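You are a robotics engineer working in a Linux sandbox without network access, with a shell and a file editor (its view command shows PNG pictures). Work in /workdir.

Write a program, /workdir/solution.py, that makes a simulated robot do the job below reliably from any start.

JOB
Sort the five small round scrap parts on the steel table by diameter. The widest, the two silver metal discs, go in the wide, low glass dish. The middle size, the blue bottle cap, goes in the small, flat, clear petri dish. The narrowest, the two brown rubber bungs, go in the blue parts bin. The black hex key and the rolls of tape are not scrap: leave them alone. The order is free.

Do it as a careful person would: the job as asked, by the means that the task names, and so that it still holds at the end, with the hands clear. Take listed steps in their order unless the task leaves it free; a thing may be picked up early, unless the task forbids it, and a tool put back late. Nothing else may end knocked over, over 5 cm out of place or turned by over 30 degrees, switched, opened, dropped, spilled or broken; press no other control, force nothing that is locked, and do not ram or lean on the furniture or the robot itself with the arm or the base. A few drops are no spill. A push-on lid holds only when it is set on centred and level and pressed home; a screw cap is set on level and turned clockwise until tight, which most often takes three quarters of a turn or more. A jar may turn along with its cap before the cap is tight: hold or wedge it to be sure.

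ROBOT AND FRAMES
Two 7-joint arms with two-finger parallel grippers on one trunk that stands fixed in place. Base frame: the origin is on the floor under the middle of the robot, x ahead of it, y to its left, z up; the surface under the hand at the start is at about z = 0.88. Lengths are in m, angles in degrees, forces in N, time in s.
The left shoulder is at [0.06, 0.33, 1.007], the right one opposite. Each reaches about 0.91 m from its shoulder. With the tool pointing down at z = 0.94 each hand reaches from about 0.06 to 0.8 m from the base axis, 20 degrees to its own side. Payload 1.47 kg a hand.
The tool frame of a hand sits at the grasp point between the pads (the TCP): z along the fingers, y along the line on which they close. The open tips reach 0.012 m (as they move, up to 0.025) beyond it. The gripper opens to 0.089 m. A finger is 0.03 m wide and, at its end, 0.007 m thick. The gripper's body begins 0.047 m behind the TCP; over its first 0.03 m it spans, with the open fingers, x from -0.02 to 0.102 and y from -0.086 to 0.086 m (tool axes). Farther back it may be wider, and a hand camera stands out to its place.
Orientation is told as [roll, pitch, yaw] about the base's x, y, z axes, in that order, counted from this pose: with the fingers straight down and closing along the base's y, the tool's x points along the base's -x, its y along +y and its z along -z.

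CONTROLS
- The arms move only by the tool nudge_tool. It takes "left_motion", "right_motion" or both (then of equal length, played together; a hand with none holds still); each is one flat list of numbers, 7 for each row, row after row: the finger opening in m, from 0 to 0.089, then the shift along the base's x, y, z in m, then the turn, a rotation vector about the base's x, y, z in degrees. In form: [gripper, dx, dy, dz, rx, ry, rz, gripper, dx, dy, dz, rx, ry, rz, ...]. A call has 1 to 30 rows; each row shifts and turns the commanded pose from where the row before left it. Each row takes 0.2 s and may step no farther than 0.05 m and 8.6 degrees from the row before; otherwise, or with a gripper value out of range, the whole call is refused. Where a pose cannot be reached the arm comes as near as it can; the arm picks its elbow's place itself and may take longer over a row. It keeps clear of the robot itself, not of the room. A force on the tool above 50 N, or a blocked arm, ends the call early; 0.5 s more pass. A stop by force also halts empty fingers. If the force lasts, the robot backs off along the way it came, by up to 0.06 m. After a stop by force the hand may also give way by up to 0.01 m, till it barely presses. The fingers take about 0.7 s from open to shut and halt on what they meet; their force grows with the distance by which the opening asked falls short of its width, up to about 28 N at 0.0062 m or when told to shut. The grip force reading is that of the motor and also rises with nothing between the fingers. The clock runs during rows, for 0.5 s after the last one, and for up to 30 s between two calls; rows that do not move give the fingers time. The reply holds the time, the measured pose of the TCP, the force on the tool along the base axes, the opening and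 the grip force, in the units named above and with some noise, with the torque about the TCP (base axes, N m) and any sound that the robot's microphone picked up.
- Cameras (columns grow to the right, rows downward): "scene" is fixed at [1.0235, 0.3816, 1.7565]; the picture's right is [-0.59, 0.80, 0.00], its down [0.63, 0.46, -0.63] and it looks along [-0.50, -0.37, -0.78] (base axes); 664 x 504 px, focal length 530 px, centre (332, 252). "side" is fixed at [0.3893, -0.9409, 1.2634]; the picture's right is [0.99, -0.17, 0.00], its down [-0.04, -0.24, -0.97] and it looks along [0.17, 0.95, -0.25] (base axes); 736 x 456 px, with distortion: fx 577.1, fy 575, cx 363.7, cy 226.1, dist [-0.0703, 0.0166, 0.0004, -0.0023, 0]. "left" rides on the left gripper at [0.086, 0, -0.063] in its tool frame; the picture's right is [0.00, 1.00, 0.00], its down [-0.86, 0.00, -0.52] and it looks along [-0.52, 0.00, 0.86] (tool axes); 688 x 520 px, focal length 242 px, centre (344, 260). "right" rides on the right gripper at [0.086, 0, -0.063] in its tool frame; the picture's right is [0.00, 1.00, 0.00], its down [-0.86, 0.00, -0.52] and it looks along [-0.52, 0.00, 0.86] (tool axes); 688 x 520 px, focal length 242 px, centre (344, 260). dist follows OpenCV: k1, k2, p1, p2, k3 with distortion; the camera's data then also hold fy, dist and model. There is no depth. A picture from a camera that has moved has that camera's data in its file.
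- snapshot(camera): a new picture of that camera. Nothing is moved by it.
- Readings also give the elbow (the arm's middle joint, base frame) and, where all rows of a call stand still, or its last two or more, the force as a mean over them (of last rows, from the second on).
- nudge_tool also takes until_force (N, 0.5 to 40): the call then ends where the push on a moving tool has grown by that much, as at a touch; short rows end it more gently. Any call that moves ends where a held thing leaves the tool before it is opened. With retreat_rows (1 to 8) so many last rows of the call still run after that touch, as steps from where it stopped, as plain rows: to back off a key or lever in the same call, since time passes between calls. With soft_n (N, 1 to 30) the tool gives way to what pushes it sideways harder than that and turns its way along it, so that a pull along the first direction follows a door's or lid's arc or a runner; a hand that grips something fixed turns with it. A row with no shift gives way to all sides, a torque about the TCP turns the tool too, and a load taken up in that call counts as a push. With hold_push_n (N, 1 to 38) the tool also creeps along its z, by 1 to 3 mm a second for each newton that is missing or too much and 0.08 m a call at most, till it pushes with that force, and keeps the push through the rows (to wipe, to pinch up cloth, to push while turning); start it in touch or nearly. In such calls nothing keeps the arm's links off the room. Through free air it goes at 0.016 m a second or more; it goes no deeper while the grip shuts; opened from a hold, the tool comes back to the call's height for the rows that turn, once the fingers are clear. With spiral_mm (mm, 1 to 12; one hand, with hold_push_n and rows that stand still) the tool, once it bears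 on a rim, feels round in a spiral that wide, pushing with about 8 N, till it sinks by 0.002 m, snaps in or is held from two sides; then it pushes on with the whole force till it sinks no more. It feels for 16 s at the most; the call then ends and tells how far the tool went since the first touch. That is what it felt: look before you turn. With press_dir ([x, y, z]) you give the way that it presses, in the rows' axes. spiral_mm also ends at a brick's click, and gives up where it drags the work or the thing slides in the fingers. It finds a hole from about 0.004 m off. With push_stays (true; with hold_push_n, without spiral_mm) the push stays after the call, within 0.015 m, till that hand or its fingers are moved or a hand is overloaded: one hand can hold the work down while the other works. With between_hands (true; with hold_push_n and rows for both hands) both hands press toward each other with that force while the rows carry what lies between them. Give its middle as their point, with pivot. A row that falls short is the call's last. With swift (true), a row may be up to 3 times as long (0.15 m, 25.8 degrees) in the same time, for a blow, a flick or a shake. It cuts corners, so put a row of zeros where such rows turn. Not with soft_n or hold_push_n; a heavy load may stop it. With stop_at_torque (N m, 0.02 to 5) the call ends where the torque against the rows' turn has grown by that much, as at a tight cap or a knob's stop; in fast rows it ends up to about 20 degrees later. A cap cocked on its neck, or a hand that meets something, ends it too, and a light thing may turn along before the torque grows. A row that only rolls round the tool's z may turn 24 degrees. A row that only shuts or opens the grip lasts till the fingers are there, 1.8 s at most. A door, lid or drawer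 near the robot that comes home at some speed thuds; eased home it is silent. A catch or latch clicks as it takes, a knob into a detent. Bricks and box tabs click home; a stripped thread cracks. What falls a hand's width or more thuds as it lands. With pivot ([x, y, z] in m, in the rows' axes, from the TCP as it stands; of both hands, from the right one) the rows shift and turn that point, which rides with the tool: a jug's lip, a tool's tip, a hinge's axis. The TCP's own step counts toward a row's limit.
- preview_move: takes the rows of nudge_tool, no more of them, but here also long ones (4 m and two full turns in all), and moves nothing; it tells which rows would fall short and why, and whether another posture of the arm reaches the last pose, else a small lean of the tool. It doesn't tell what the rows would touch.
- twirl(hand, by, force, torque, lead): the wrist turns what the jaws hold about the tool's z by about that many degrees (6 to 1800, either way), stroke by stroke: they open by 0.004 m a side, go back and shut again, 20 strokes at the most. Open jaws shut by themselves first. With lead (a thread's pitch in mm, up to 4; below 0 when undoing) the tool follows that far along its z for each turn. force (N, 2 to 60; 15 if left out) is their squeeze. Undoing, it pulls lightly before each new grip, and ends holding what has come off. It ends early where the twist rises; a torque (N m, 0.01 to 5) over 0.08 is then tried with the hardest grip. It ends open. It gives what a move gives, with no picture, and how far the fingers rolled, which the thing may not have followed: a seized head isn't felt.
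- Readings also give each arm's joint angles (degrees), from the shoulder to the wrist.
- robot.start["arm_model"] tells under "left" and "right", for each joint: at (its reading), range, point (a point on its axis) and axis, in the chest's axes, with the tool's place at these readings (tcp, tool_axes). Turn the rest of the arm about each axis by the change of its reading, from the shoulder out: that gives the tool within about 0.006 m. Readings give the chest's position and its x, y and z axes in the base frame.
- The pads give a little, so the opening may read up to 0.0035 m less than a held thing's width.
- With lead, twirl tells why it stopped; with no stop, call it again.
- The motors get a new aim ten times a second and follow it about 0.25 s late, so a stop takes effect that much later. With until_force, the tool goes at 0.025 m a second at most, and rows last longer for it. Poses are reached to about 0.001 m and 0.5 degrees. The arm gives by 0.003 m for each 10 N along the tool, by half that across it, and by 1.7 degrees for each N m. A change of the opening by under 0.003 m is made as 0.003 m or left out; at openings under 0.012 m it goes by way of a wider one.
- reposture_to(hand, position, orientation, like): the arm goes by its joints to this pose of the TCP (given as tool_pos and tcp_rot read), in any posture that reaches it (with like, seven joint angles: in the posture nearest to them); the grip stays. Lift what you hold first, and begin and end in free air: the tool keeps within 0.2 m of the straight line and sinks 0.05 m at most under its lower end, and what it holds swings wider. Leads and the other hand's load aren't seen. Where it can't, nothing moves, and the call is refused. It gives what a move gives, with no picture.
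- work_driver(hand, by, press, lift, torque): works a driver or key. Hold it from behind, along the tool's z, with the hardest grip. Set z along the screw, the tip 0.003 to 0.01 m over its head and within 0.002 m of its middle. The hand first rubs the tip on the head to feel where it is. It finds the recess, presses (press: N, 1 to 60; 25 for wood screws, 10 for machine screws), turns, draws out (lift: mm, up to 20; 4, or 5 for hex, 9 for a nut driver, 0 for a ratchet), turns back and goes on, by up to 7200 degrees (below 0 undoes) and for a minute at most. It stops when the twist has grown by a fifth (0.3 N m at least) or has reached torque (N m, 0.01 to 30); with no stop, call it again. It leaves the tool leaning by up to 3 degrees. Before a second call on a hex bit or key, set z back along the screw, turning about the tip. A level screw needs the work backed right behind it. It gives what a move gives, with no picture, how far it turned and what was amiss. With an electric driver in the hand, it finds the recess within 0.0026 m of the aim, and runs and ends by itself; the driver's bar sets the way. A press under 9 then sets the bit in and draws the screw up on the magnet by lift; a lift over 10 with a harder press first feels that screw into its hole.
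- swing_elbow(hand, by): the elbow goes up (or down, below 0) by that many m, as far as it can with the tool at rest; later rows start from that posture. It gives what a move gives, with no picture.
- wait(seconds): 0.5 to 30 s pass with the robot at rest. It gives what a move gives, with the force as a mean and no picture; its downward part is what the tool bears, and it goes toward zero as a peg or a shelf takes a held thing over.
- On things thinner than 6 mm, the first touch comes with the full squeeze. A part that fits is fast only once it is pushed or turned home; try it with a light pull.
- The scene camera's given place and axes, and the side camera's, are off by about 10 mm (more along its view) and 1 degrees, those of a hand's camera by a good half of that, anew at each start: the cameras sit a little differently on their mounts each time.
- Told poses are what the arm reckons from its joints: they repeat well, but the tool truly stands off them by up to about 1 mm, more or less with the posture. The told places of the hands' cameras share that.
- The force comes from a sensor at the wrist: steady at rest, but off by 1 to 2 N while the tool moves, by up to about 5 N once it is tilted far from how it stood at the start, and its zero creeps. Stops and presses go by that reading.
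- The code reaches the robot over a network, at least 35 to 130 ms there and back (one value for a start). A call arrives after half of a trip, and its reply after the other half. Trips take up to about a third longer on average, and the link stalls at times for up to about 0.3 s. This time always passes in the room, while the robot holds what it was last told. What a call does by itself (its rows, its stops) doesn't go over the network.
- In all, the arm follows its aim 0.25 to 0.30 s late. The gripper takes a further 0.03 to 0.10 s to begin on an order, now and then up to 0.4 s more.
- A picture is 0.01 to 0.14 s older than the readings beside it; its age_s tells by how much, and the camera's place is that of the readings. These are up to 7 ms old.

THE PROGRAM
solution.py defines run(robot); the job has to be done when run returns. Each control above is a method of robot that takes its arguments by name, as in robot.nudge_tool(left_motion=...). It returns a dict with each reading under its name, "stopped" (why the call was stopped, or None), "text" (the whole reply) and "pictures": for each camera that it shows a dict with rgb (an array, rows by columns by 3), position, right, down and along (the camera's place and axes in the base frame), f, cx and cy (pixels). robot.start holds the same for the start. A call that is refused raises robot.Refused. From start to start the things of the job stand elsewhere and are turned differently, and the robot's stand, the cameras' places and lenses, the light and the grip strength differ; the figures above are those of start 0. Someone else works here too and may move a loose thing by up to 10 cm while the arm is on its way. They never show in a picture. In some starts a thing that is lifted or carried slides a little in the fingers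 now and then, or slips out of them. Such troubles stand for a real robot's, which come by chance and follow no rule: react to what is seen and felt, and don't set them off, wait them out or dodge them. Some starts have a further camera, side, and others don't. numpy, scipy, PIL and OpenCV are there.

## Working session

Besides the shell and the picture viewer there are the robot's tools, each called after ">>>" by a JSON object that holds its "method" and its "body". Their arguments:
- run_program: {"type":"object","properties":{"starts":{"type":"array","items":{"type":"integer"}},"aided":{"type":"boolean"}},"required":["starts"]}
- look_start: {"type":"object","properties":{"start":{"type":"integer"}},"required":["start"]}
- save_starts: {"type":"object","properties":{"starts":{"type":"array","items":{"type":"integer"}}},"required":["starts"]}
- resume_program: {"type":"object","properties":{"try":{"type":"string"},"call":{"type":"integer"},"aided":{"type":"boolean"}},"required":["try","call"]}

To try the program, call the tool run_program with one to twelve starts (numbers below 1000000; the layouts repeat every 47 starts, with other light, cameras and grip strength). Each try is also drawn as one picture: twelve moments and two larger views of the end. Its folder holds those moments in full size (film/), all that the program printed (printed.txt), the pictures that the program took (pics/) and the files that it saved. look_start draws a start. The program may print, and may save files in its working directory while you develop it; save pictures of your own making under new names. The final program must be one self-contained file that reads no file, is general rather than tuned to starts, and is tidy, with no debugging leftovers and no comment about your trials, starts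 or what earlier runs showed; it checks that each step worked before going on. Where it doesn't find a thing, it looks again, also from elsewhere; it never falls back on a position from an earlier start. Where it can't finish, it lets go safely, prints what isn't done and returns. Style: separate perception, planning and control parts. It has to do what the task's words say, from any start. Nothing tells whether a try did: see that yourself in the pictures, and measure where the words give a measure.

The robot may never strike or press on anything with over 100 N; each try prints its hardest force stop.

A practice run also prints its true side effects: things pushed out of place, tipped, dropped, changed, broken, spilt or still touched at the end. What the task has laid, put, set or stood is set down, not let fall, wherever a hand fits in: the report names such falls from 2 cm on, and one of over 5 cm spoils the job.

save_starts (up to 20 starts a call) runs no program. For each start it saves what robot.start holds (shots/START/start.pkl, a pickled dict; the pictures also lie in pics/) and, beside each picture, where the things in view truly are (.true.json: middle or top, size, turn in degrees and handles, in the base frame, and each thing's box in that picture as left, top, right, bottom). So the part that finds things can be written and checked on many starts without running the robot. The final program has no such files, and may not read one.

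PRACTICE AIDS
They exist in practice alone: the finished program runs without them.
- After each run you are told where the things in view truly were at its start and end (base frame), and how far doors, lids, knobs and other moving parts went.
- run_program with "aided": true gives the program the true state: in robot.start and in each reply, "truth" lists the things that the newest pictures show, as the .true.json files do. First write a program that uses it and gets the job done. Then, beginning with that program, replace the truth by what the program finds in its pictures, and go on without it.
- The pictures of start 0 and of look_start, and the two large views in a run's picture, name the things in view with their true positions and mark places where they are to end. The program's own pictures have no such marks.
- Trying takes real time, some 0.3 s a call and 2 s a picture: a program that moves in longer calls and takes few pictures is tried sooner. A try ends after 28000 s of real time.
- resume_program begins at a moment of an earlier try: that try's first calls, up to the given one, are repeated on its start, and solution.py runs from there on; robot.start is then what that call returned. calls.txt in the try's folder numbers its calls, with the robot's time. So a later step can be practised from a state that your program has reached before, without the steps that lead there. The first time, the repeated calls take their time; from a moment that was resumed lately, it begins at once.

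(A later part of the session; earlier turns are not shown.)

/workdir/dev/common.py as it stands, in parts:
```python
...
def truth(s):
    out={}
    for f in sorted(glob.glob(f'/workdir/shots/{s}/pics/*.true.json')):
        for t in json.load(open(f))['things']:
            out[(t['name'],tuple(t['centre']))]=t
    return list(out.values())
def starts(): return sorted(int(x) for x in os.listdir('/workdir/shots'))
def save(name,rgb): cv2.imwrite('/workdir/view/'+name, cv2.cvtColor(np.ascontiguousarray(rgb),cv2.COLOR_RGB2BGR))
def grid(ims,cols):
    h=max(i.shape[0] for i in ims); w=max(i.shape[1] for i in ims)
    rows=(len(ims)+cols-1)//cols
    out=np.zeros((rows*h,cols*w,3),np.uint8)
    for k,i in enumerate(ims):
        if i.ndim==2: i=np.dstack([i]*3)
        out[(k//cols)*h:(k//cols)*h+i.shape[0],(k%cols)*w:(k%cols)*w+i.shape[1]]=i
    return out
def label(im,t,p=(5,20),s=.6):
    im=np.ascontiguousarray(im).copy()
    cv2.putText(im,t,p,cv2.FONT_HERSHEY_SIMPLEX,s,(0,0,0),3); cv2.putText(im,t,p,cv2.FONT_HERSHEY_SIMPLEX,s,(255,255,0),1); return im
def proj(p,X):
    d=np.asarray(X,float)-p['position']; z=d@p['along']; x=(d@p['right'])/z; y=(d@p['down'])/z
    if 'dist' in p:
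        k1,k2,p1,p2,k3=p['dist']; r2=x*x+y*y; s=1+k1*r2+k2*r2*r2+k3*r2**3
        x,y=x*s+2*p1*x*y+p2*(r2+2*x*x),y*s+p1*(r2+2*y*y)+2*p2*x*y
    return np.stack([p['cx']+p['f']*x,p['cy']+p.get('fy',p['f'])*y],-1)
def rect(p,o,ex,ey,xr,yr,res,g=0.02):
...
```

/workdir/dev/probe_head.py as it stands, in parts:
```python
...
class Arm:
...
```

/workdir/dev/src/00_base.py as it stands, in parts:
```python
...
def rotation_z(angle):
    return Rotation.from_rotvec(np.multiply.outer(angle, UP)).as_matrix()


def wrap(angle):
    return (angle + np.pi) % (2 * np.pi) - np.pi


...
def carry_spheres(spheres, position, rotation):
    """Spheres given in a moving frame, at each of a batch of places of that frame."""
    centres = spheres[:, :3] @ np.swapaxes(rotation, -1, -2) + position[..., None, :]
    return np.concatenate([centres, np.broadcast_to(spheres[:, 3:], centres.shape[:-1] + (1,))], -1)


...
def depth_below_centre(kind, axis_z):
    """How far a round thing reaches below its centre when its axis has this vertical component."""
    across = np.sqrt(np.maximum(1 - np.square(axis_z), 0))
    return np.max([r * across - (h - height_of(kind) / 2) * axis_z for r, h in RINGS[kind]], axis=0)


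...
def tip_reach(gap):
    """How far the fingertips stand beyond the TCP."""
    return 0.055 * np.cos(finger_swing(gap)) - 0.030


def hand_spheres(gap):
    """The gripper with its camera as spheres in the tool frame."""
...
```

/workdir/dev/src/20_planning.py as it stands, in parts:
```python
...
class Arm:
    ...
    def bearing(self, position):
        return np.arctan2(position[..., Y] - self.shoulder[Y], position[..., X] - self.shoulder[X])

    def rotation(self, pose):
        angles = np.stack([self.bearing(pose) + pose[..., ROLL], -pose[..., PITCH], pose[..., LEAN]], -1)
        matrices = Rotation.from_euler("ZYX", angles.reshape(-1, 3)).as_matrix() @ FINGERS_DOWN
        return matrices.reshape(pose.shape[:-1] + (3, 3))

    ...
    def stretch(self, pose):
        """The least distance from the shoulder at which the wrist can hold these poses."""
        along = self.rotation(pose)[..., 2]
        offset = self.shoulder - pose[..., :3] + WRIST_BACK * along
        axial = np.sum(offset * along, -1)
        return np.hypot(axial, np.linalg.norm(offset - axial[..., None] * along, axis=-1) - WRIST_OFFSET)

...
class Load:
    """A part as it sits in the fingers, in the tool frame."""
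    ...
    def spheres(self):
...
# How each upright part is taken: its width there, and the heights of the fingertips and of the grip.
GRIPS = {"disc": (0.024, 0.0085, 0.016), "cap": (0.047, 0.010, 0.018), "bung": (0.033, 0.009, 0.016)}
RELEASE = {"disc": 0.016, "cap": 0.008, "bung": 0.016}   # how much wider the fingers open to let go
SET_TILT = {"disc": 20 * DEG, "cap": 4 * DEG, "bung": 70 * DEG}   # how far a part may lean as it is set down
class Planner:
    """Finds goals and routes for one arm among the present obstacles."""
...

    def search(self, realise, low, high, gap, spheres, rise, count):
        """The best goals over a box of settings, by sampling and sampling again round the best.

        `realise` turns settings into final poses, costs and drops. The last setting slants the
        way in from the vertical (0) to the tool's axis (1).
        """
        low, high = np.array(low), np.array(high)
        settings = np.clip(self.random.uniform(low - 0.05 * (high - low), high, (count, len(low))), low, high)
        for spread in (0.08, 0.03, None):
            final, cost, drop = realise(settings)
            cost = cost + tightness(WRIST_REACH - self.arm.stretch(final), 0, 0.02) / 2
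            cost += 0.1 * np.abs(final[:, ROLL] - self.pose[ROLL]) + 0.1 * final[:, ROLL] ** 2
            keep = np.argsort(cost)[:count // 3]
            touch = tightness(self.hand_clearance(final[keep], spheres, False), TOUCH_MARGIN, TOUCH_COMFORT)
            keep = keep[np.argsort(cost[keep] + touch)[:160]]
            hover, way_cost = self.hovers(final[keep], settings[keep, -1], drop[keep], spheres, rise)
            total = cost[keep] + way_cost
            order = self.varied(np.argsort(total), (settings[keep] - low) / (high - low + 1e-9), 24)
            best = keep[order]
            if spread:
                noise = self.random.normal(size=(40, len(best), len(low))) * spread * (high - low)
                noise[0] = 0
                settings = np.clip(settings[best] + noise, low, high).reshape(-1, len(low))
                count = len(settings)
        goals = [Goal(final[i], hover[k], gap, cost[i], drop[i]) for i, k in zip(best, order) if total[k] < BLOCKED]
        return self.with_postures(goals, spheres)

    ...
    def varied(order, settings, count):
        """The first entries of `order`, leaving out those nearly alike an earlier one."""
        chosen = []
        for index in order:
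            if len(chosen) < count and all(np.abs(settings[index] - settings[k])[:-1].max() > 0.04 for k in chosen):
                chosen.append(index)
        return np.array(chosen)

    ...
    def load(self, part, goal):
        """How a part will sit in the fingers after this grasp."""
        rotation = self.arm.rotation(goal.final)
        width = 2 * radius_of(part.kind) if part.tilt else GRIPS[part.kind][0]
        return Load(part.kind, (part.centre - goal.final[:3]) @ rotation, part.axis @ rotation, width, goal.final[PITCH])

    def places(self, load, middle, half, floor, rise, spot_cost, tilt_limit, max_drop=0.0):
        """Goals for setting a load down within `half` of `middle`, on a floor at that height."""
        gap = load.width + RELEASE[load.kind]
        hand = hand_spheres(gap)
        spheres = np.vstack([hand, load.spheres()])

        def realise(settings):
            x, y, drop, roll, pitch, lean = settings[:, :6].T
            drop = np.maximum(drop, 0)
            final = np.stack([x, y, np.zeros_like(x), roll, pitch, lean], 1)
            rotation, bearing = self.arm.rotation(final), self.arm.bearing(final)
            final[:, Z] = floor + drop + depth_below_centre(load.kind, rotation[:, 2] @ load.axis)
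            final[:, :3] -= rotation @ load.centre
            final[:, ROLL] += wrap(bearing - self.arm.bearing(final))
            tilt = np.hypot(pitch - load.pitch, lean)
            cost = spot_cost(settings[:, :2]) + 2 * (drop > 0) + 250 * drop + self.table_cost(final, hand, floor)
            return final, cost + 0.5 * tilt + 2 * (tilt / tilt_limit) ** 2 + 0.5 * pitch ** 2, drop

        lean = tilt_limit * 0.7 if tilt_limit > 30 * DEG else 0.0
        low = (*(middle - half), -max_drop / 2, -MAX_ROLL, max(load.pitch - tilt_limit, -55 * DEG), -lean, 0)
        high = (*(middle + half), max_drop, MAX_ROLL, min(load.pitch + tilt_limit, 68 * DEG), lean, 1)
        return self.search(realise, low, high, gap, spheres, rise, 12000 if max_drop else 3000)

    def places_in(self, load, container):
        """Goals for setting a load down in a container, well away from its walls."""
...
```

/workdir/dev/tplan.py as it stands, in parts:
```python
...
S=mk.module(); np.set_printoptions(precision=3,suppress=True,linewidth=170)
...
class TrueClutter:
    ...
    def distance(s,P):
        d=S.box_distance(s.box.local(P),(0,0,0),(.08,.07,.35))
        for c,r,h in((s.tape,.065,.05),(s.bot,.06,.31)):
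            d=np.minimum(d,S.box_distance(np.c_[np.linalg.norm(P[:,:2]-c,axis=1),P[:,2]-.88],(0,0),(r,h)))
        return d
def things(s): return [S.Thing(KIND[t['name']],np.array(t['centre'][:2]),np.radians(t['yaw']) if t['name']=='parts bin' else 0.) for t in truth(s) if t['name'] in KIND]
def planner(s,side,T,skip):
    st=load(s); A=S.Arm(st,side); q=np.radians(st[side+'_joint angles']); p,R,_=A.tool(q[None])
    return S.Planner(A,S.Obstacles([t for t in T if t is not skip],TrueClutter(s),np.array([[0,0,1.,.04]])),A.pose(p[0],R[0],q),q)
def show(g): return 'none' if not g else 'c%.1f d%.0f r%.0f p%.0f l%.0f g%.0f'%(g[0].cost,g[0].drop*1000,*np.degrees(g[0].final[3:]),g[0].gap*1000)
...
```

```bash
cd /workdir; sed -n 290,318p dev/src/20_planning.py; cat dev/probe_head.py dev/lay.py
```

```text
    def varied(order, settings, count):
        """The first entries of `order`, leaving out those nearly alike an earlier one."""
        chosen = []
        for index in order:
            if len(chosen) < count and all(np.abs(settings[index] - settings[k])[:-1].max() > 0.04 for k in chosen):
                chosen.append(index)
        return np.array(chosen)

    def hovers(self, final, slant, drop, spheres, rise):
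        """The lowest free hover, at least `rise` above the floor's level, and the cost of the way down."""
        way = UP * (1 - slant[:, None]) - self.arm.rotation(final)[..., 2] * slant[:, None]
        way[:, :2] /= np.maximum(way[:, 2:], 0.4)
        heights = np.array([0, LAST_STRETCH, 0.03, 0.05, 0.07, 0.09, 0.11, 0.13, 0.15, 0.18, 0.21])
        poses = np.repeat(final[:, None], len(heights), 1)
        poses[..., :2] += way[:, None, :2] * np.maximum(heights - LAST_STRETCH, 0)[:, None]
        poses[..., Z] += heights
        poses[..., ROLL] += wrap(self.arm.bearing(final)[:, None] - self.arm.bearing(poses))
        clearance = self.hand_clearance(poses, spheres, table=False)
        free = (heights + drop[:, None] >= rise - 1e-6) & (clearance > TRAVEL_MARGIN + 0.008)
        level, rows = free.argmax(1), np.arange(len(final))
        on_way = np.arange(len(heights)) <= level[:, None]
        cost = tightness(np.where(on_way, clearance, 1).min(1), TOUCH_MARGIN, TOUCH_COMFORT)
        cost += BLOCKED * (~free.any(1) | (self.arm.stretch(poses[rows, level]) > WRIST_REACH))
        return poses[rows, level], cost + 2 * heights[level]

    def with_postures(self, goals, spheres):
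        """Those goals that the whole arm can take, each with its best posture, cheapest first."""
        if not goals:
            return []
import numpy as np
from scipy.spatial.transform import Rotation as Rot
R0=np.diag([-1.,1,-1])
def skew(a): return np.array([[0,-a[2],a[1]],[a[2],0,-a[0]],[-a[1],a[0],0]])
def rot(axis,deg): return Rot.from_rotvec(np.asarray(axis,float)*deg,degrees=True).as_matrix()
def Rz(a): return rot([0,0,1],a)
def Ry(a): return rot([0,1,0],a)
def Rx(a): return rot([1,0,0],a)
def pose(r,h): return np.array(r[h+'_tool_pos']), Rot.from_euler('xyz',r[h+'_tcp_rot'],degrees=True).as_matrix()@R0
class Arm:
    def __init__(s,start,h):
        m=start['arm_model'][h]; C=np.array(start['chest axes']).T; c=np.array(start['chest position'])
        s.pt=np.array(m['point'])@C.T+c; s.ax=np.array(m['axis'])@C.T; s.ax/=np.linalg.norm(s.ax,axis=1)[:,None]
        s.tcp=C@m['tcp']+c; s.R=Rot.from_matrix(C@np.array(m['tool_axes']).T).as_matrix(); s.lim=np.radians(m['range'])
        R,t=s.frames(-np.radians(m['at'])[None]); R=R[0]; t=t[0]
        s.pt=np.einsum('kij,kj->ki',R,s.pt)+t; s.ax=np.einsum('kij,kj->ki',R,s.ax); s.tcp=R[6]@s.tcp+t[6]; s.R=R[6]@s.R
    def frames(s,q):
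        n=len(q); Rs=np.empty((n,7,3,3)); ts=np.empty((n,7,3)); R=np.eye(3)[None]; t=np.zeros((1,3))
        for j in range(7):
            K=skew(s.ax[j]); Rj=np.eye(3)+np.sin(q[:,j,None,None])*K+(1-np.cos(q[:,j,None,None]))*(K@K)
            t=t+(R@(s.pt[j]-Rj@s.pt[j])[...,None])[...,0]; R=R@Rj; Rs[:,j]=R; ts[:,j]=t
        return Rs,ts
    def fk(s,q,jac=False):
        R,t=s.frames(np.atleast_2d(q)); p=R[:,6]@s.tcp+t[:,6]; Rt=R[:,6]@s.R
        if not jac: return p,Rt
        a=np.einsum('nkij,kj->nki',R,s.ax); o=np.einsum('nkij,kj->nki',R,s.pt)+t
        return p,Rt,np.concatenate([np.cross(a,p[:,None]-o),a],2).transpose(0,2,1)
    def ik(s,q,p,R,it=60,step=.2):
        q=np.atleast_2d(q).astype(float).copy()
        for _ in range(it):
            pp,RR,J=s.fk(q,True); e=np.c_[p-pp,Rot.from_matrix(R@RR.transpose(0,2,1)).as_rotvec()]
            dq=(J.transpose(0,2,1)@np.linalg.solve(J@J.transpose(0,2,1)+1e-5*np.eye(6),e[...,None]))[...,0]
            dq*=np.minimum(1,step/(np.abs(dq).max(1,keepdims=True)+1e-12)); q=np.clip(q+dq,s.lim[:,0],s.lim[:,1])
        pp,RR=s.fk(q); e=np.c_[p-pp,Rot.from_matrix(R@RR.transpose(0,2,1)).as_rotvec()]
        return q,np.linalg.norm(e,axis=1)
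import pickle
class B:
    def __init__(s,robot):
        s.robot=robot; s.r=robot.start; s.A={h:Arm(robot.start,h) for h in('left','right')}; s.log=[]
    def show(s,tag,h):
        r=s.r; print(tag,h,r['time'],r['stopped'],r[h+'_tool_pos'],r[h+'_tcp_rot'],r[h+'_joint angles'],'gap',r[h+'_finger_gap'],r[h+'_finger_force'],'F',r[h+'_wrist_force'])
    def go(s,h,p,R=None,g=0.089,step=.045,**k):
        p0,Ra=pose(s.r,h); R=Ra if R is None else R
        d=np.array(p)-p0; w=Rot.from_matrix(R@Ra.T).as_rotvec(degrees=True)
        n=int(max(np.linalg.norm(d)/step,np.linalg.norm(w)/8)+1)
        s.r=s.robot.nudge_tool(**{h+'_motion':[float(x) for x in [g,*(d/n),*(w/n)]*n]},**k); s.show('GO',h); return s.r
    def grip(s,h,g):
        s.r=s.robot.nudge_tool(**{h+'_motion':[g,0,0,0,0,0,0]}); s.show('GRIP',h); return s.r
    def q(s,h): return np.radians(s.r[h+'_joint angles'])
    def solve(s,h,p,R):
        A=s.A[h]; rng=np.random.default_rng(0); q=s.q(h)+rng.normal(0,.8,(200,7)); q,e=A.ik(q,np.array(p),R,100)
        Rs,ts=A.frames(q); el=Rs[:,3]@A.pt[3]+ts[:,3]
        m=np.minimum(q-A.lim[:,0],A.lim[:,1]-q).min(1)
        c=np.where((e<1e-3)&(m>.15),-10*el[:,2]+.3*np.linalg.norm(q-s.q(h),axis=1),1e9); return q[c.argmin()]
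    def joint(s,h,q):
        p,R=s.A[h].fk(q); print('want',np.degrees(q).round(1))
        try:
            s.r=s.robot.reposture_to(hand=h,position=[float(x) for x in p[0]],orientation=[float(x) for x in Rot.from_matrix(R[0]@R0.T).as_euler('xyz',degrees=True)],like=[float(x) for x in np.degrees(q)])
            s.show('JOINT',h); print('   ',s.r['text'].split('\n')[0])
        except s.robot.Refused as e: print('REFUSED',e)
    def snap(s,c,tag):
        r=s.robot.snapshot(camera=c); s.log.append((tag,c,r['pictures'][c],{k:v for k,v in s.r.items() if k!='pictures'},r.get('truth'))); return r
    def save(s): pickle.dump(s.log,open('log.pkl','wb'))
from common import *
def frame(s):
    T=truth(s); cap=[t for t in T if t['name']=='cap'][0]
    a=np.radians(cap['yaw']); R=np.array([[np.cos(a),-np.sin(a)],[np.sin(a),np.cos(a)]])
    return R,np.array(cap['centre'][:2]),cap['yaw']
if __name__=='__main__':
    im=np.full((700,1500,3),255,np.uint8); px=lambda p:(int(800+p[0]*700),int(520-p[1]*700))
    col={'blan':(0,0,0),'crys':(0,160,0),'petr':(0,200,200),'rubb':(220,80,0),'part':(0,0,255),'cap':(0,0,255)}
    other={}
    for s in starts():
        if s>46: continue
        R,o,y=frame(s)
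        for t in truth(s):
            p=(np.array(t['centre'][:2])-o)@R
            if t['name'][:4] in col:
                if t['name']=='parts bin': cv2.polylines(im,[cv2.boxPoints((px(p),(105,164),-(t['yaw']-y))).astype(np.int32)],True,(170,170,255))
                else: cv2.circle(im,px(p),int(t['size'][0]*350),col[t['name'][:4]])
            else: other.setdefault(t['name'],set()).add((*p.round(2).tolist(),str(t.get('size')),t.get('yaw',0)-y))
        for sh,c in(((.06,.33),(255,0,255)),((.06,-.33),(120,0,120))): cv2.circle(im,px((np.array(sh)-o)@R),5,c,-1)
    for k,v in other.items():
        print(k,v); p=list(v)[0]; im=label(im,k,px(p),.5); cv2.circle(im,px(p),4,(255,0,0),-1)
    save('a.png',im)
```

View /workdir/start0/pics/000_scene.png

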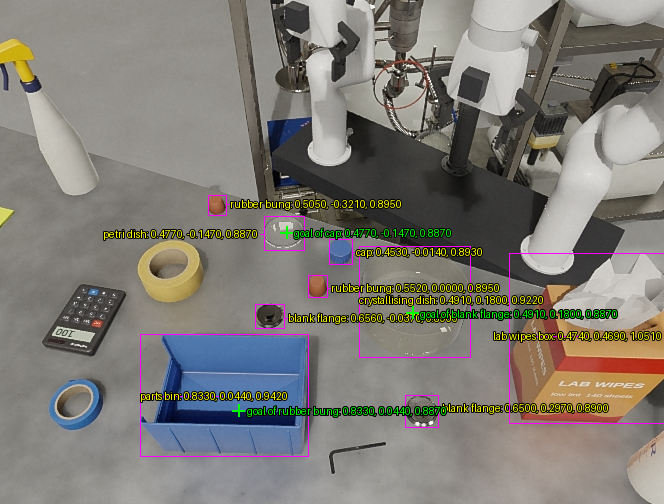

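View /workdir/start0/pics/000_side.png

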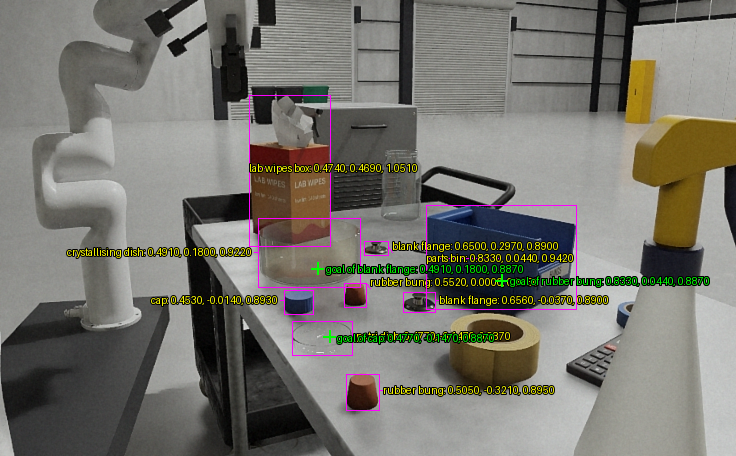

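```bash
cd /workdir/dev; cat > tbin.py <<'E'
from tplan import *
rng=np.random.default_rng(0)
def best_drop(A,b,gripp,extra=0.010,tip_h=0.009,N=4000,margin=.004):
    # load for a grip at pitch gripp
    w=0.033; hand=S.hand_spheres(w+extra)
    hand=hand[hand[:,3]>0.004]
    Rg=S.Rotation.from_euler('y',-gripp).as_matrix()@S.FINGERS_DOWN
    zt=tip_h+S.tip_reach(w)*np.cos(gripp)+.015*abs(np.sin(gripp))
    c=np.array([0,0,.0155-zt])@Rg; 
    ax=np.array([0,0,1.])@Rg
    L=S.Load('bung',c,ax,w,gripp); sp=np.vstack([hand,L.spheres()])
    lo=np.array([-.055,-.1,0,-2.7,-1.,-1.]); hi=np.array([.055,.1,.1,2.7,1.25,1.])
    X=rng.uniform(lo,hi,(N,6))
    def ev(X):
        xy=b.xy+X[:,:2]@S.rotation_z(b.yaw)[:2,:2].T
        f=np.c_[xy,np.zeros(len(X)),X[:,3:]]
        R=A.rotation(f); be=A.bearing(f)
        f[:,2]=.883+X[:,2]+S.depth_below_centre('bung',R[:,2]@ax); f[:,:3]-=R@c; f[:,3]+=S.wrap(be-A.bearing(f))
        st=A.stretch(f); cost=X[:,2]+5*np.maximum(st-S.WRIST_REACH,0)
        ok=np.argsort(cost+ (st>S.WRIST_REACH+.02)*1)[:1500]
        s=S.carry_spheres(sp,f[ok,:3],R[ok]); d=(b.distance(s[...,:3].copy())-s[...,3]).min(1)
        out=np.full(len(X),9.); out[ok]=cost[ok]+5*np.maximum(margin-d,0); return out,f
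    for sg in (.15,.1,.06,.04,.025,.015,.01,.006,0):
        cst,f=ev(X); o=np.argsort(cst)
        if sg:
            k=S.Planner.varied(o[:400],np.c_[(X-lo)/(hi-lo),np.zeros(len(X))]*.04/(sg*1.0),30)
            n=rng.normal(size=(30,len(k),6))*sg*(hi-lo); n[0]=0; X=np.clip(X[k]+n,lo,hi).reshape(-1,6)
    return cst[o[0]],f[o[0]],X[o[0]]
for s in map(int,sys.argv[1:]):
    T=things(s); b=[t for t in T if t.kind=='bin'][0]; st=load(s); out=[]
    for side in S.SIDES:
        A=S.Arm(st,side); d=np.linalg.norm(b.xy-A.shoulder[:2])
        if d>.98: continue
        be=A.bearing(b.xy); rel=np.degrees(S.wrap(b.yaw+np.pi/2-be))
        c,f,X=best_drop(A,b,0.,tip_h=.012)
        out.append('%s d%.2f rel%4.0f drop%3.0f r%4.0f p%3.0f l%3.0f'%(side[0],d,rel,c*1000,*np.degrees(f[3:])))
    print(s,' | '.join(out),flush=True)
E
(python tbin.py $(seq 0 17) > /tmp/a.txt & python tbin.py $(seq 18 34) > /tmp/b.txt; wait); cat /tmp/a.txt /tmp/b.txt
```

```text
0 l d0.82 rel 145 drop  0 r  12 p 30 l -9 | r d0.86 rel  99 drop 45 r 150 p-49 l -3
1 r d0.67 rel  18 drop  0 r  96 p -7 l  2
2 l d0.87 rel  95 drop 43 r -74 p 72 l 46 | r d0.77 rel  49 drop  0 r -38 p 10 l 33
3 l d0.85 rel 175 drop 40 r  49 p 23 l-35 | r d0.79 rel 127 drop  0 r -14 p 31 l -6
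4 l d0.83 rel 101 drop 34 r  13 p 30 l-11 | r d0.85 rel  55 drop 23 r 155 p-28 l-14
5 l d0.85 rel  54 drop 10 r 155 p-25 l-19 | r d0.78 rel   7 drop  0 r  73 p 26 l-26
6 l d0.91 rel-105 drop 41 r  66 p 71 l-57 | r d0.88 rel-148 drop 42 r -41 p 72 l 51
7 l d0.85 rel  77 drop 40 r  70 p 72 l-57 | r d0.87 rel  32 drop  8 r -16 p 41 l 25
8 l d0.87 rel -48 drop 30 r-142 p-14 l 20 | r d0.88 rel -92 drop 41 r  82 p 72 l-56
9 r d0.53 rel -41 drop  0 r  37 p 14 l-29
10 l d0.89 rel-126 drop 40 r  47 p 72 l-57 | r d0.78 rel-172 drop  0 r 101 p  6 l-30
11 l d0.86 rel 157 drop 44 r  74 p 59 l-53 | r d0.81 rel 110 drop  3 r-155 p-19 l 19
12 l d0.93 rel  84 drop 44 r  90 p 72 l-57 | r d0.85 rel  40 drop  0 r -99 p-20 l 35
13 l d0.77 rel  81 drop  0 r  20 p 31 l 10 | r d0.73 rel  29 drop  0 r -66 p  8 l 11
14 l d0.90 rel 129 drop 41 r -39 p 71 l 57 | r d0.84 rel  84 drop 47 r  36 p 72 l-57
15 r d0.65 rel   5 drop  0 r -92 p  2 l -8
16 l d0.83 rel 116 drop 22 r-148 p-29 l 23 | r d0.77 rel  67 drop  0 r -41 p 14 l 16
17 l d0.88 rel -34 drop 26 r-138 p-20 l 28 | r d0.87 rel -78 drop 41 r -71 p 72 l 57
18 l d0.67 rel  73 drop  0 r  -1 p  7 l  8
19 l d0.90 rel 133 drop 42 r -33 p 69 l 56 | r d0.76 rel  87 drop  0 r  32 p 33 l  7
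20 l d0.86 rel -10 drop  0 r  40 p 29 l-29 | r d0.79 rel -57 drop  0 r   8 p 25 l-24
21 l d0.91 rel-102 drop 41 r  71 p 71 l-57 | r d0.88 rel-146 drop 41 r  18 p 71 l-57
22 l d0.89 rel  24 drop 17 r -23 p 37 l 12
23 l d0.89 rel -30 drop 28 r -68 p 24 l 33 | r d0.85 rel -74 drop 42 r  -9 p 72 l-50
24 l d0.86 rel  95 drop 42 r -81 p 71 l 57 | r d0.82 rel  48 drop  0 r 146 p-21 l -7
25 l d0.84 rel -21 drop  0 r  53 p 28 l-28 | r d0.74 rel -70 drop  0 r  14 p 18 l-17
26 l d0.78 rel  36 drop  0 r 117 p -1 l-21 | r d0.76 rel -15 drop  0 r-110 p -9 l 15
27 l d0.86 rel  90 drop 45 r  -5 p 58 l-45 | r d0.82 rel  44 drop  0 r  -2 p 29 l  9
28 l d0.83 rel 147 drop  0 r  56 p 25 l-27 | r d0.73 rel  97 drop  0 r  -6 p 17 l  7
29 l d0.83 rel -25 drop  0 r  19 p 29 l-23 | r d0.74 rel -74 drop  0 r   9 p 17 l 11
30 l d0.87 rel  13 drop  0 r -54 p 36 l 34 | r d0.81 rel -33 drop  0 r -79 p 33 l 22
31 r d0.67 rel  76 drop  0 r  -8 p  8 l 25
32 l d0.88 rel 131 drop 44 r 145 p-55 l-19 | r d0.85 rel  86 drop 42 r -83 p 72 l 57
33 l d0.80 rel 119 drop  0 r-149 p-11 l 22 | r d0.77 rel  70 drop  0 r  26 p 28 l 12
34 l d0.74 rel-105 drop  0 r -29 p 13 l 12 | r d0.69 rel-160 drop  0 r  81 p 17 l -8
```

```bash
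cd /workdir/dev; cat > tlay.py <<'E'
from common import *
import sys
ims=[]
for s in map(int,sys.argv[1:]):
    st=load(s); p=st['pictures']['scene']
    im=rect(p,(1.25,.75,.88),(0,-1,0),(-1,0,0),(0,1.5),(0,1.25),.003,g=0)
    for y in(.33,-.33):
        c=(int((.75-y)/.003),int((1.25-.06)/.003)); cv2.circle(im,c,5,(255,0,255),-1); cv2.circle(im,c,int(.78/.003),(255,0,255),1)
    ims.append(label(im,str(s)))
save('a.png',grid(ims,3))
E
python tlay.py 4 6 8 14 17 21 22 23 32
```

```text
(no output)
```

View /workdir/view/a.png

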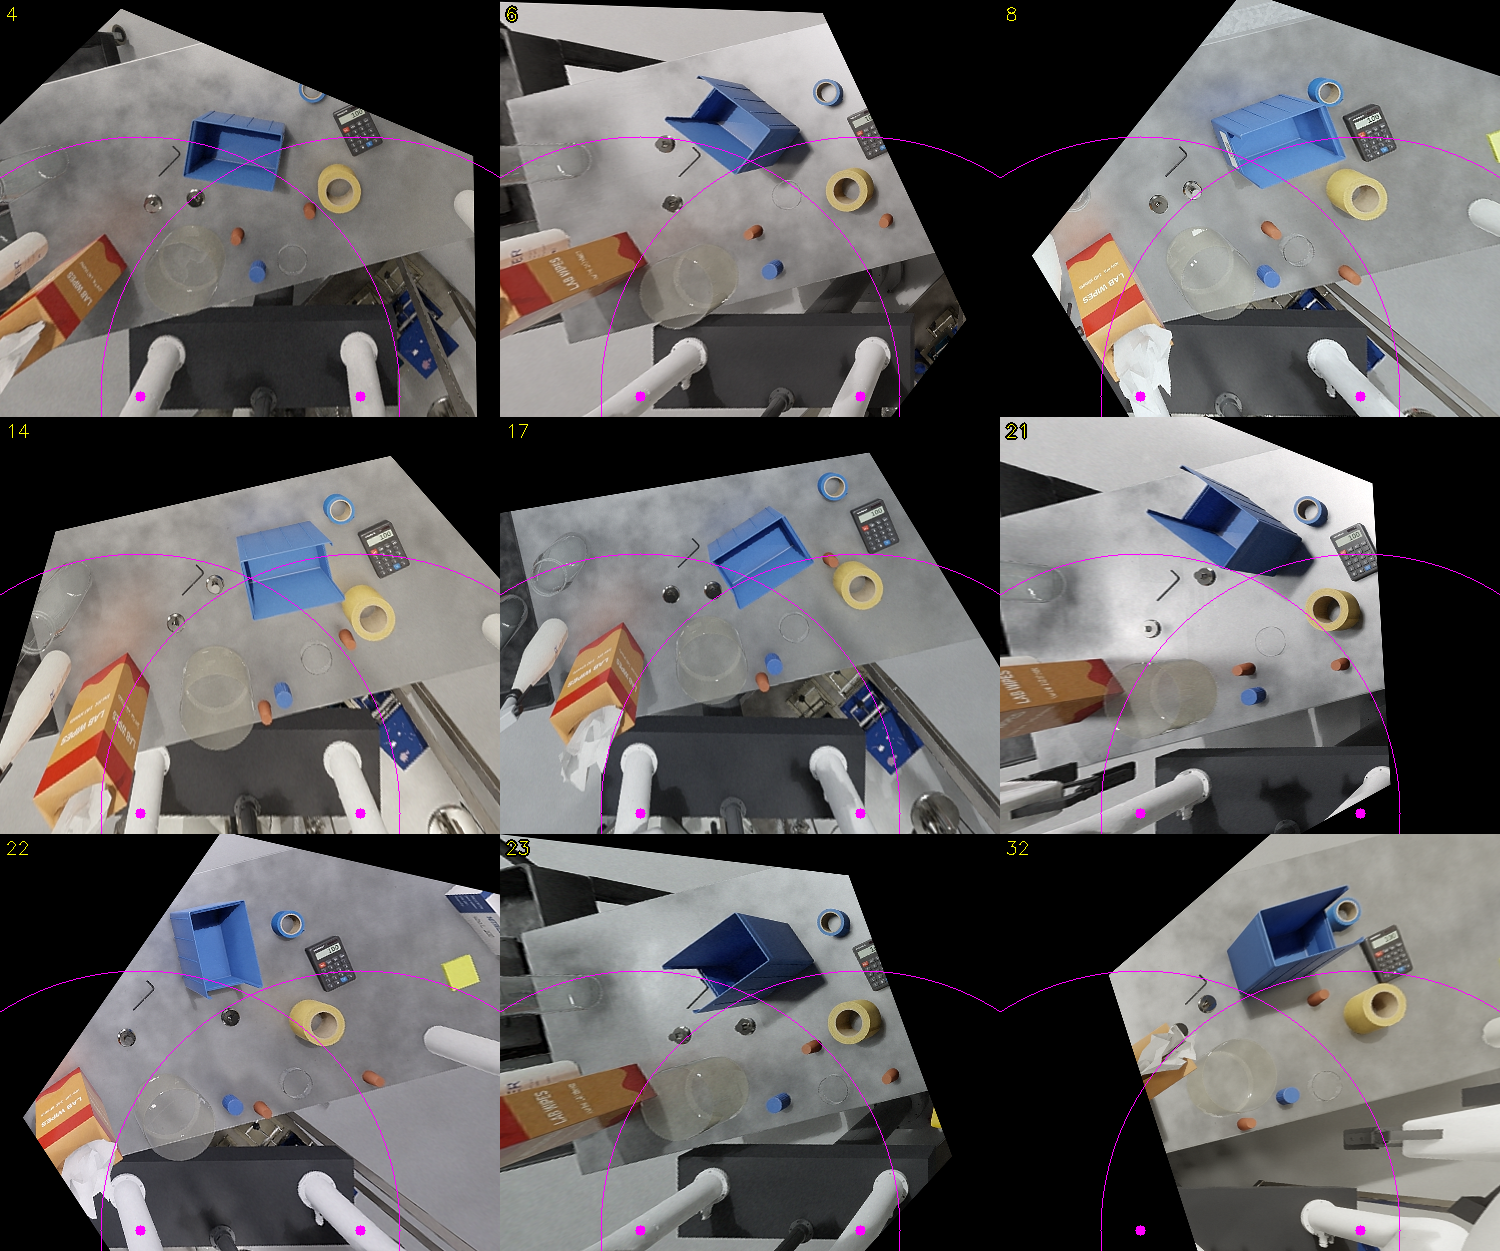

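```bash
cd /workdir/dev; python - <<'E'
p='src/20_planning.py'; s=open(p).read()
s=s.replace("def search(self, realise, low, high, gap, spheres, rise, count):","def search(self, realise, low, high, gap, spheres, rise, count, spreads=(0.08, 0.03)):")
s=s.replace("for spread in (0.08, 0.03, None):","for spread in (*spreads, 0):")
s=s.replace("order = self.varied(np.argsort(total), (settings[keep] - low) / (high - low + 1e-9), 24)","order = self.varied(np.argsort(total), (settings[keep] - low) / (high - low + 1e-9), max(1.5 * spread, 0.03))")
s=s.replace('''    def varied(order, settings, count):
        """The first entries of `order`, leaving out those nearly alike an earlier one."""
        chosen = []
        for index in order:
            if len(chosen) < count and all(np.abs(settings[index] - settings[k])[:-1].max() > 0.04 for k in chosen):
                chosen.append(index)
        return np.array(chosen)''','''    def varied(order, settings, spacing, count=24):
        """The first entries of `order`, leaving out those nearly alike an earlier one."""
        chosen = [order[0]]
        for index in order[1:]:
            if len(chosen) < count and np.abs(settings[index] - settings[chosen])[:, :-1].max(1).min() > spacing:
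                chosen.append(index)
        return np.array(chosen)''')
s=s.replace("return self.search(realise, low, high, gap, spheres, rise, 12000 if max_drop else 3000)",
"""if max_drop:
            return self.search(realise, low, high, gap, spheres, rise, 12000, (0.14, 0.1, 0.07, 0.05, 0.03, 0.02, 0.01))
        return self.search(realise, low, high, gap, spheres, rise, 3000)""")
s=s.replace('RELEASE = {"disc": 0.016, "cap": 0.008, "bung": 0.016}','RELEASE = {"disc": 0.016, "cap": 0.008, "bung": 0.012}')
s=s.replace('"bung": (0.033, 0.009, 0.016)','"bung": (0.033, 0.011, 0.018)')
open(p,'w').write(s)
E
cat > tbin2.py <<'E'
from tplan import *
for s in map(int,sys.argv[1:]):
    T=things(s); b=[t for t in T if t.kind=='bin'][0]; part=[t for t in T if t.kind=='bung'][0]; out=[]; t0=time.time()
    for side in S.SIDES:
        P=planner(s,side,[t for t in T if t.kind in S.WALL],None); d=np.linalg.norm(b.xy-P.arm.shoulder[:2])
        if d>.95: continue
        L=S.Load('bung',np.array([0,0,S.tip_reach(.033)+.011-.0155]),np.array([0,0,-1.]),.033,0.)
        out.append('%s d%.2f '%(side[0],d)+show(P.places_in(L,b)))
    print(s,' | '.join(out),'t%.1f'%(time.time()-t0),flush=True)
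E
(python tbin2.py $(seq 0 17) > /tmp/a.txt & sleep 2; python tbin2.py $(seq 18 34) > /tmp/b.txt; wait); cat /tmp/a.txt /tmp/b.txt
```

```text
0 l d0.82 c10.1 d18 r11 p39 l-8 g45 | r d0.86 none t4.1
1 r d0.67 c0.3 d0 r-64 p1 l0 g45 t2.5
2 l d0.87 none | r d0.77 c1.7 d0 r-17 p32 l22 g45 t5.4
3 l d0.85 c17.1 d49 r-30 p28 l23 g45 | r d0.79 c8.9 d12 r-142 p-21 l28 g45 t6.1
4 l d0.83 c16.5 d47 r3 p34 l7 g45 | r d0.85 c13.2 d36 r145 p-26 l-23 g45 t5.7
5 l d0.85 c13.7 d33 r151 p-29 l-27 g45 | r d0.78 c0.9 d0 r-67 p10 l18 g45 t5.9
6 l d0.91 none | r d0.88 none t5.6
7 l d0.85 c17.4 d50 r-9 p36 l10 g45 | r d0.87 c11.4 d25 r84 p16 l-42 g45 t6.4
8 l d0.87 c13.7 d35 r0 p40 l-13 g45 | r d0.88 none t5.5
9 r d0.53 c0.3 d0 r41 p-0 l0 g45 t3.3
10 l d0.89 none | r d0.78 c2.3 d0 r-67 p6 l28 g45 t5.3
11 l d0.86 c18.5 d54 r-15 p37 l0 g45 | r d0.81 c11.4 d25 r-155 p-29 l11 g45 t5.9
12 l d0.93 none | r d0.85 c11.6 d23 r-98 p-15 l32 g45 t4.6
13 l d0.77 c7.2 d12 r-51 p14 l23 g45 | r d0.73 c0.7 d0 r-49 p7 l16 g45 t6.0
14 l d0.90 none | r d0.84 c15.9 d45 r-1 p34 l1 g45 t4.7
15 r d0.65 c0.3 d0 r-73 p1 l0 g45 t3.3
16 l d0.83 c14.8 d39 r-138 p-28 l32 g45 | r d0.77 c3.4 d0 r-5 p32 l29 g45 t5.4
17 l d0.88 c12.9 d34 r11 p42 l-10 g45 | r d0.87 c21.2 d64 r4 p48 l-3 g45 t4.8
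18 l d0.67 c0.4 d0 r-12 p5 l0 g45 t3.1
19 l d0.90 none | r d0.76 c10.1 d25 r-2 p18 l5 g45 t5.7
20 l d0.86 c6.7 d7 r-72 p32 l35 g45 | r d0.79 c5.7 d8 r5 p29 l-21 g45 t6.5
21 l d0.91 none | r d0.88 none t5.1
22 l d0.89 c11.4 d23 r155 p-36 l-15 g45 t2.7
23 l d0.89 c14.1 d35 r-131 p-23 l28 g45 | r d0.85 c17.9 d53 r9 p41 l-4 g45 t5.9
24 l d0.86 c19.7 d56 r4 p42 l-7 g45 | r d0.82 c7.0 d10 r128 p-3 l-33 g45 t5.3
25 l d0.84 c5.6 d8 r38 p27 l-29 g45 | r d0.74 c3.5 d0 r-155 p-18 l7 g45 t6.5
26 l d0.78 c0.9 d0 r-41 p15 l24 g45 | r d0.76 c0.5 d0 r66 p8 l-15 g45 t5.7
27 l d0.86 none | r d0.82 c6.5 d10 r-9 p32 l25 g45 t5.6
28 l d0.83 c7.5 d6 r12 p35 l-4 g45 | r d0.73 c4.9 d0 r-6 p18 l25 g45 t5.5
29 l d0.83 c6.0 d8 r36 p29 l-20 g45 | r d0.74 c5.0 d3 r-150 p-7 l18 g45 t5.4
30 l d0.87 c8.6 d15 r-46 p32 l45 g45 | r d0.81 c1.7 d0 r38 p19 l-27 g45 t5.8
31 r d0.67 c0.3 d0 r-14 p7 l2 g45 t3.0
32 l d0.88 none | r d0.85 c18.3 d54 r3 p40 l-3 g45 t4.8
33 l d0.80 c9.7 d18 r-150 p-24 l24 g45 | r d0.77 c5.0 d1 r-26 p16 l19 g45 t5.2
34 l d0.74 c5.7 d7 r-22 p17 l27 g45 | r d0.69 c0.6 d0 r93 p5 l-10 g45 t5.1
```

```bash
cd /workdir/dev; cat > t1.py <<'E'
from common import *
ims=[]
for s in starts():
    st=load(s); b=[t for t in truth(s) if t['name']=='parts bin'][0]
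    for c,p in st['pictures'].items():
        d=np.array(b['centre'])-p['position']; z=d@p['along']
        if z>0.1: ims.append((p['f']/np.linalg.norm(d),s,c))
ims.sort(reverse=True); out=[]
for sc,s,c in ims[:12]:
    st=load(s); p=st['pictures'][c]; b=[t for t in truth(s) if t['name']=='parts bin'][0]
    u=proj(p,b['centre']); r=int(sc*.16); x,y=int(u[0]),int(u[1]); im=cv2.copyMakeBorder(p['rgb'],300,300,300,300,0)[y+300-r:y+300+r,x+300-r:x+300+r]
    im=(255*(im/255.)**.7).astype(np.uint8)
    out.append(label(cv2.resize(im,(400,400),interpolation=cv2.INTER_CUBIC),'%d %s'%(s,c)))
save('a.png',grid(out,4))
E
python t1.py; ls ../runs/*
```

```text
../runs/003_start0:
calls.txt
film
film.png
log.pkl
pics
printed.txt
solution.py

../runs/004_start0:
calls.txt
film
film.png
log.pkl
pics
printed.txt
solution.py

../runs/005_start0:
calls.txt
film
film.png
log.pkl
pics
printed.txt
solution.py
```

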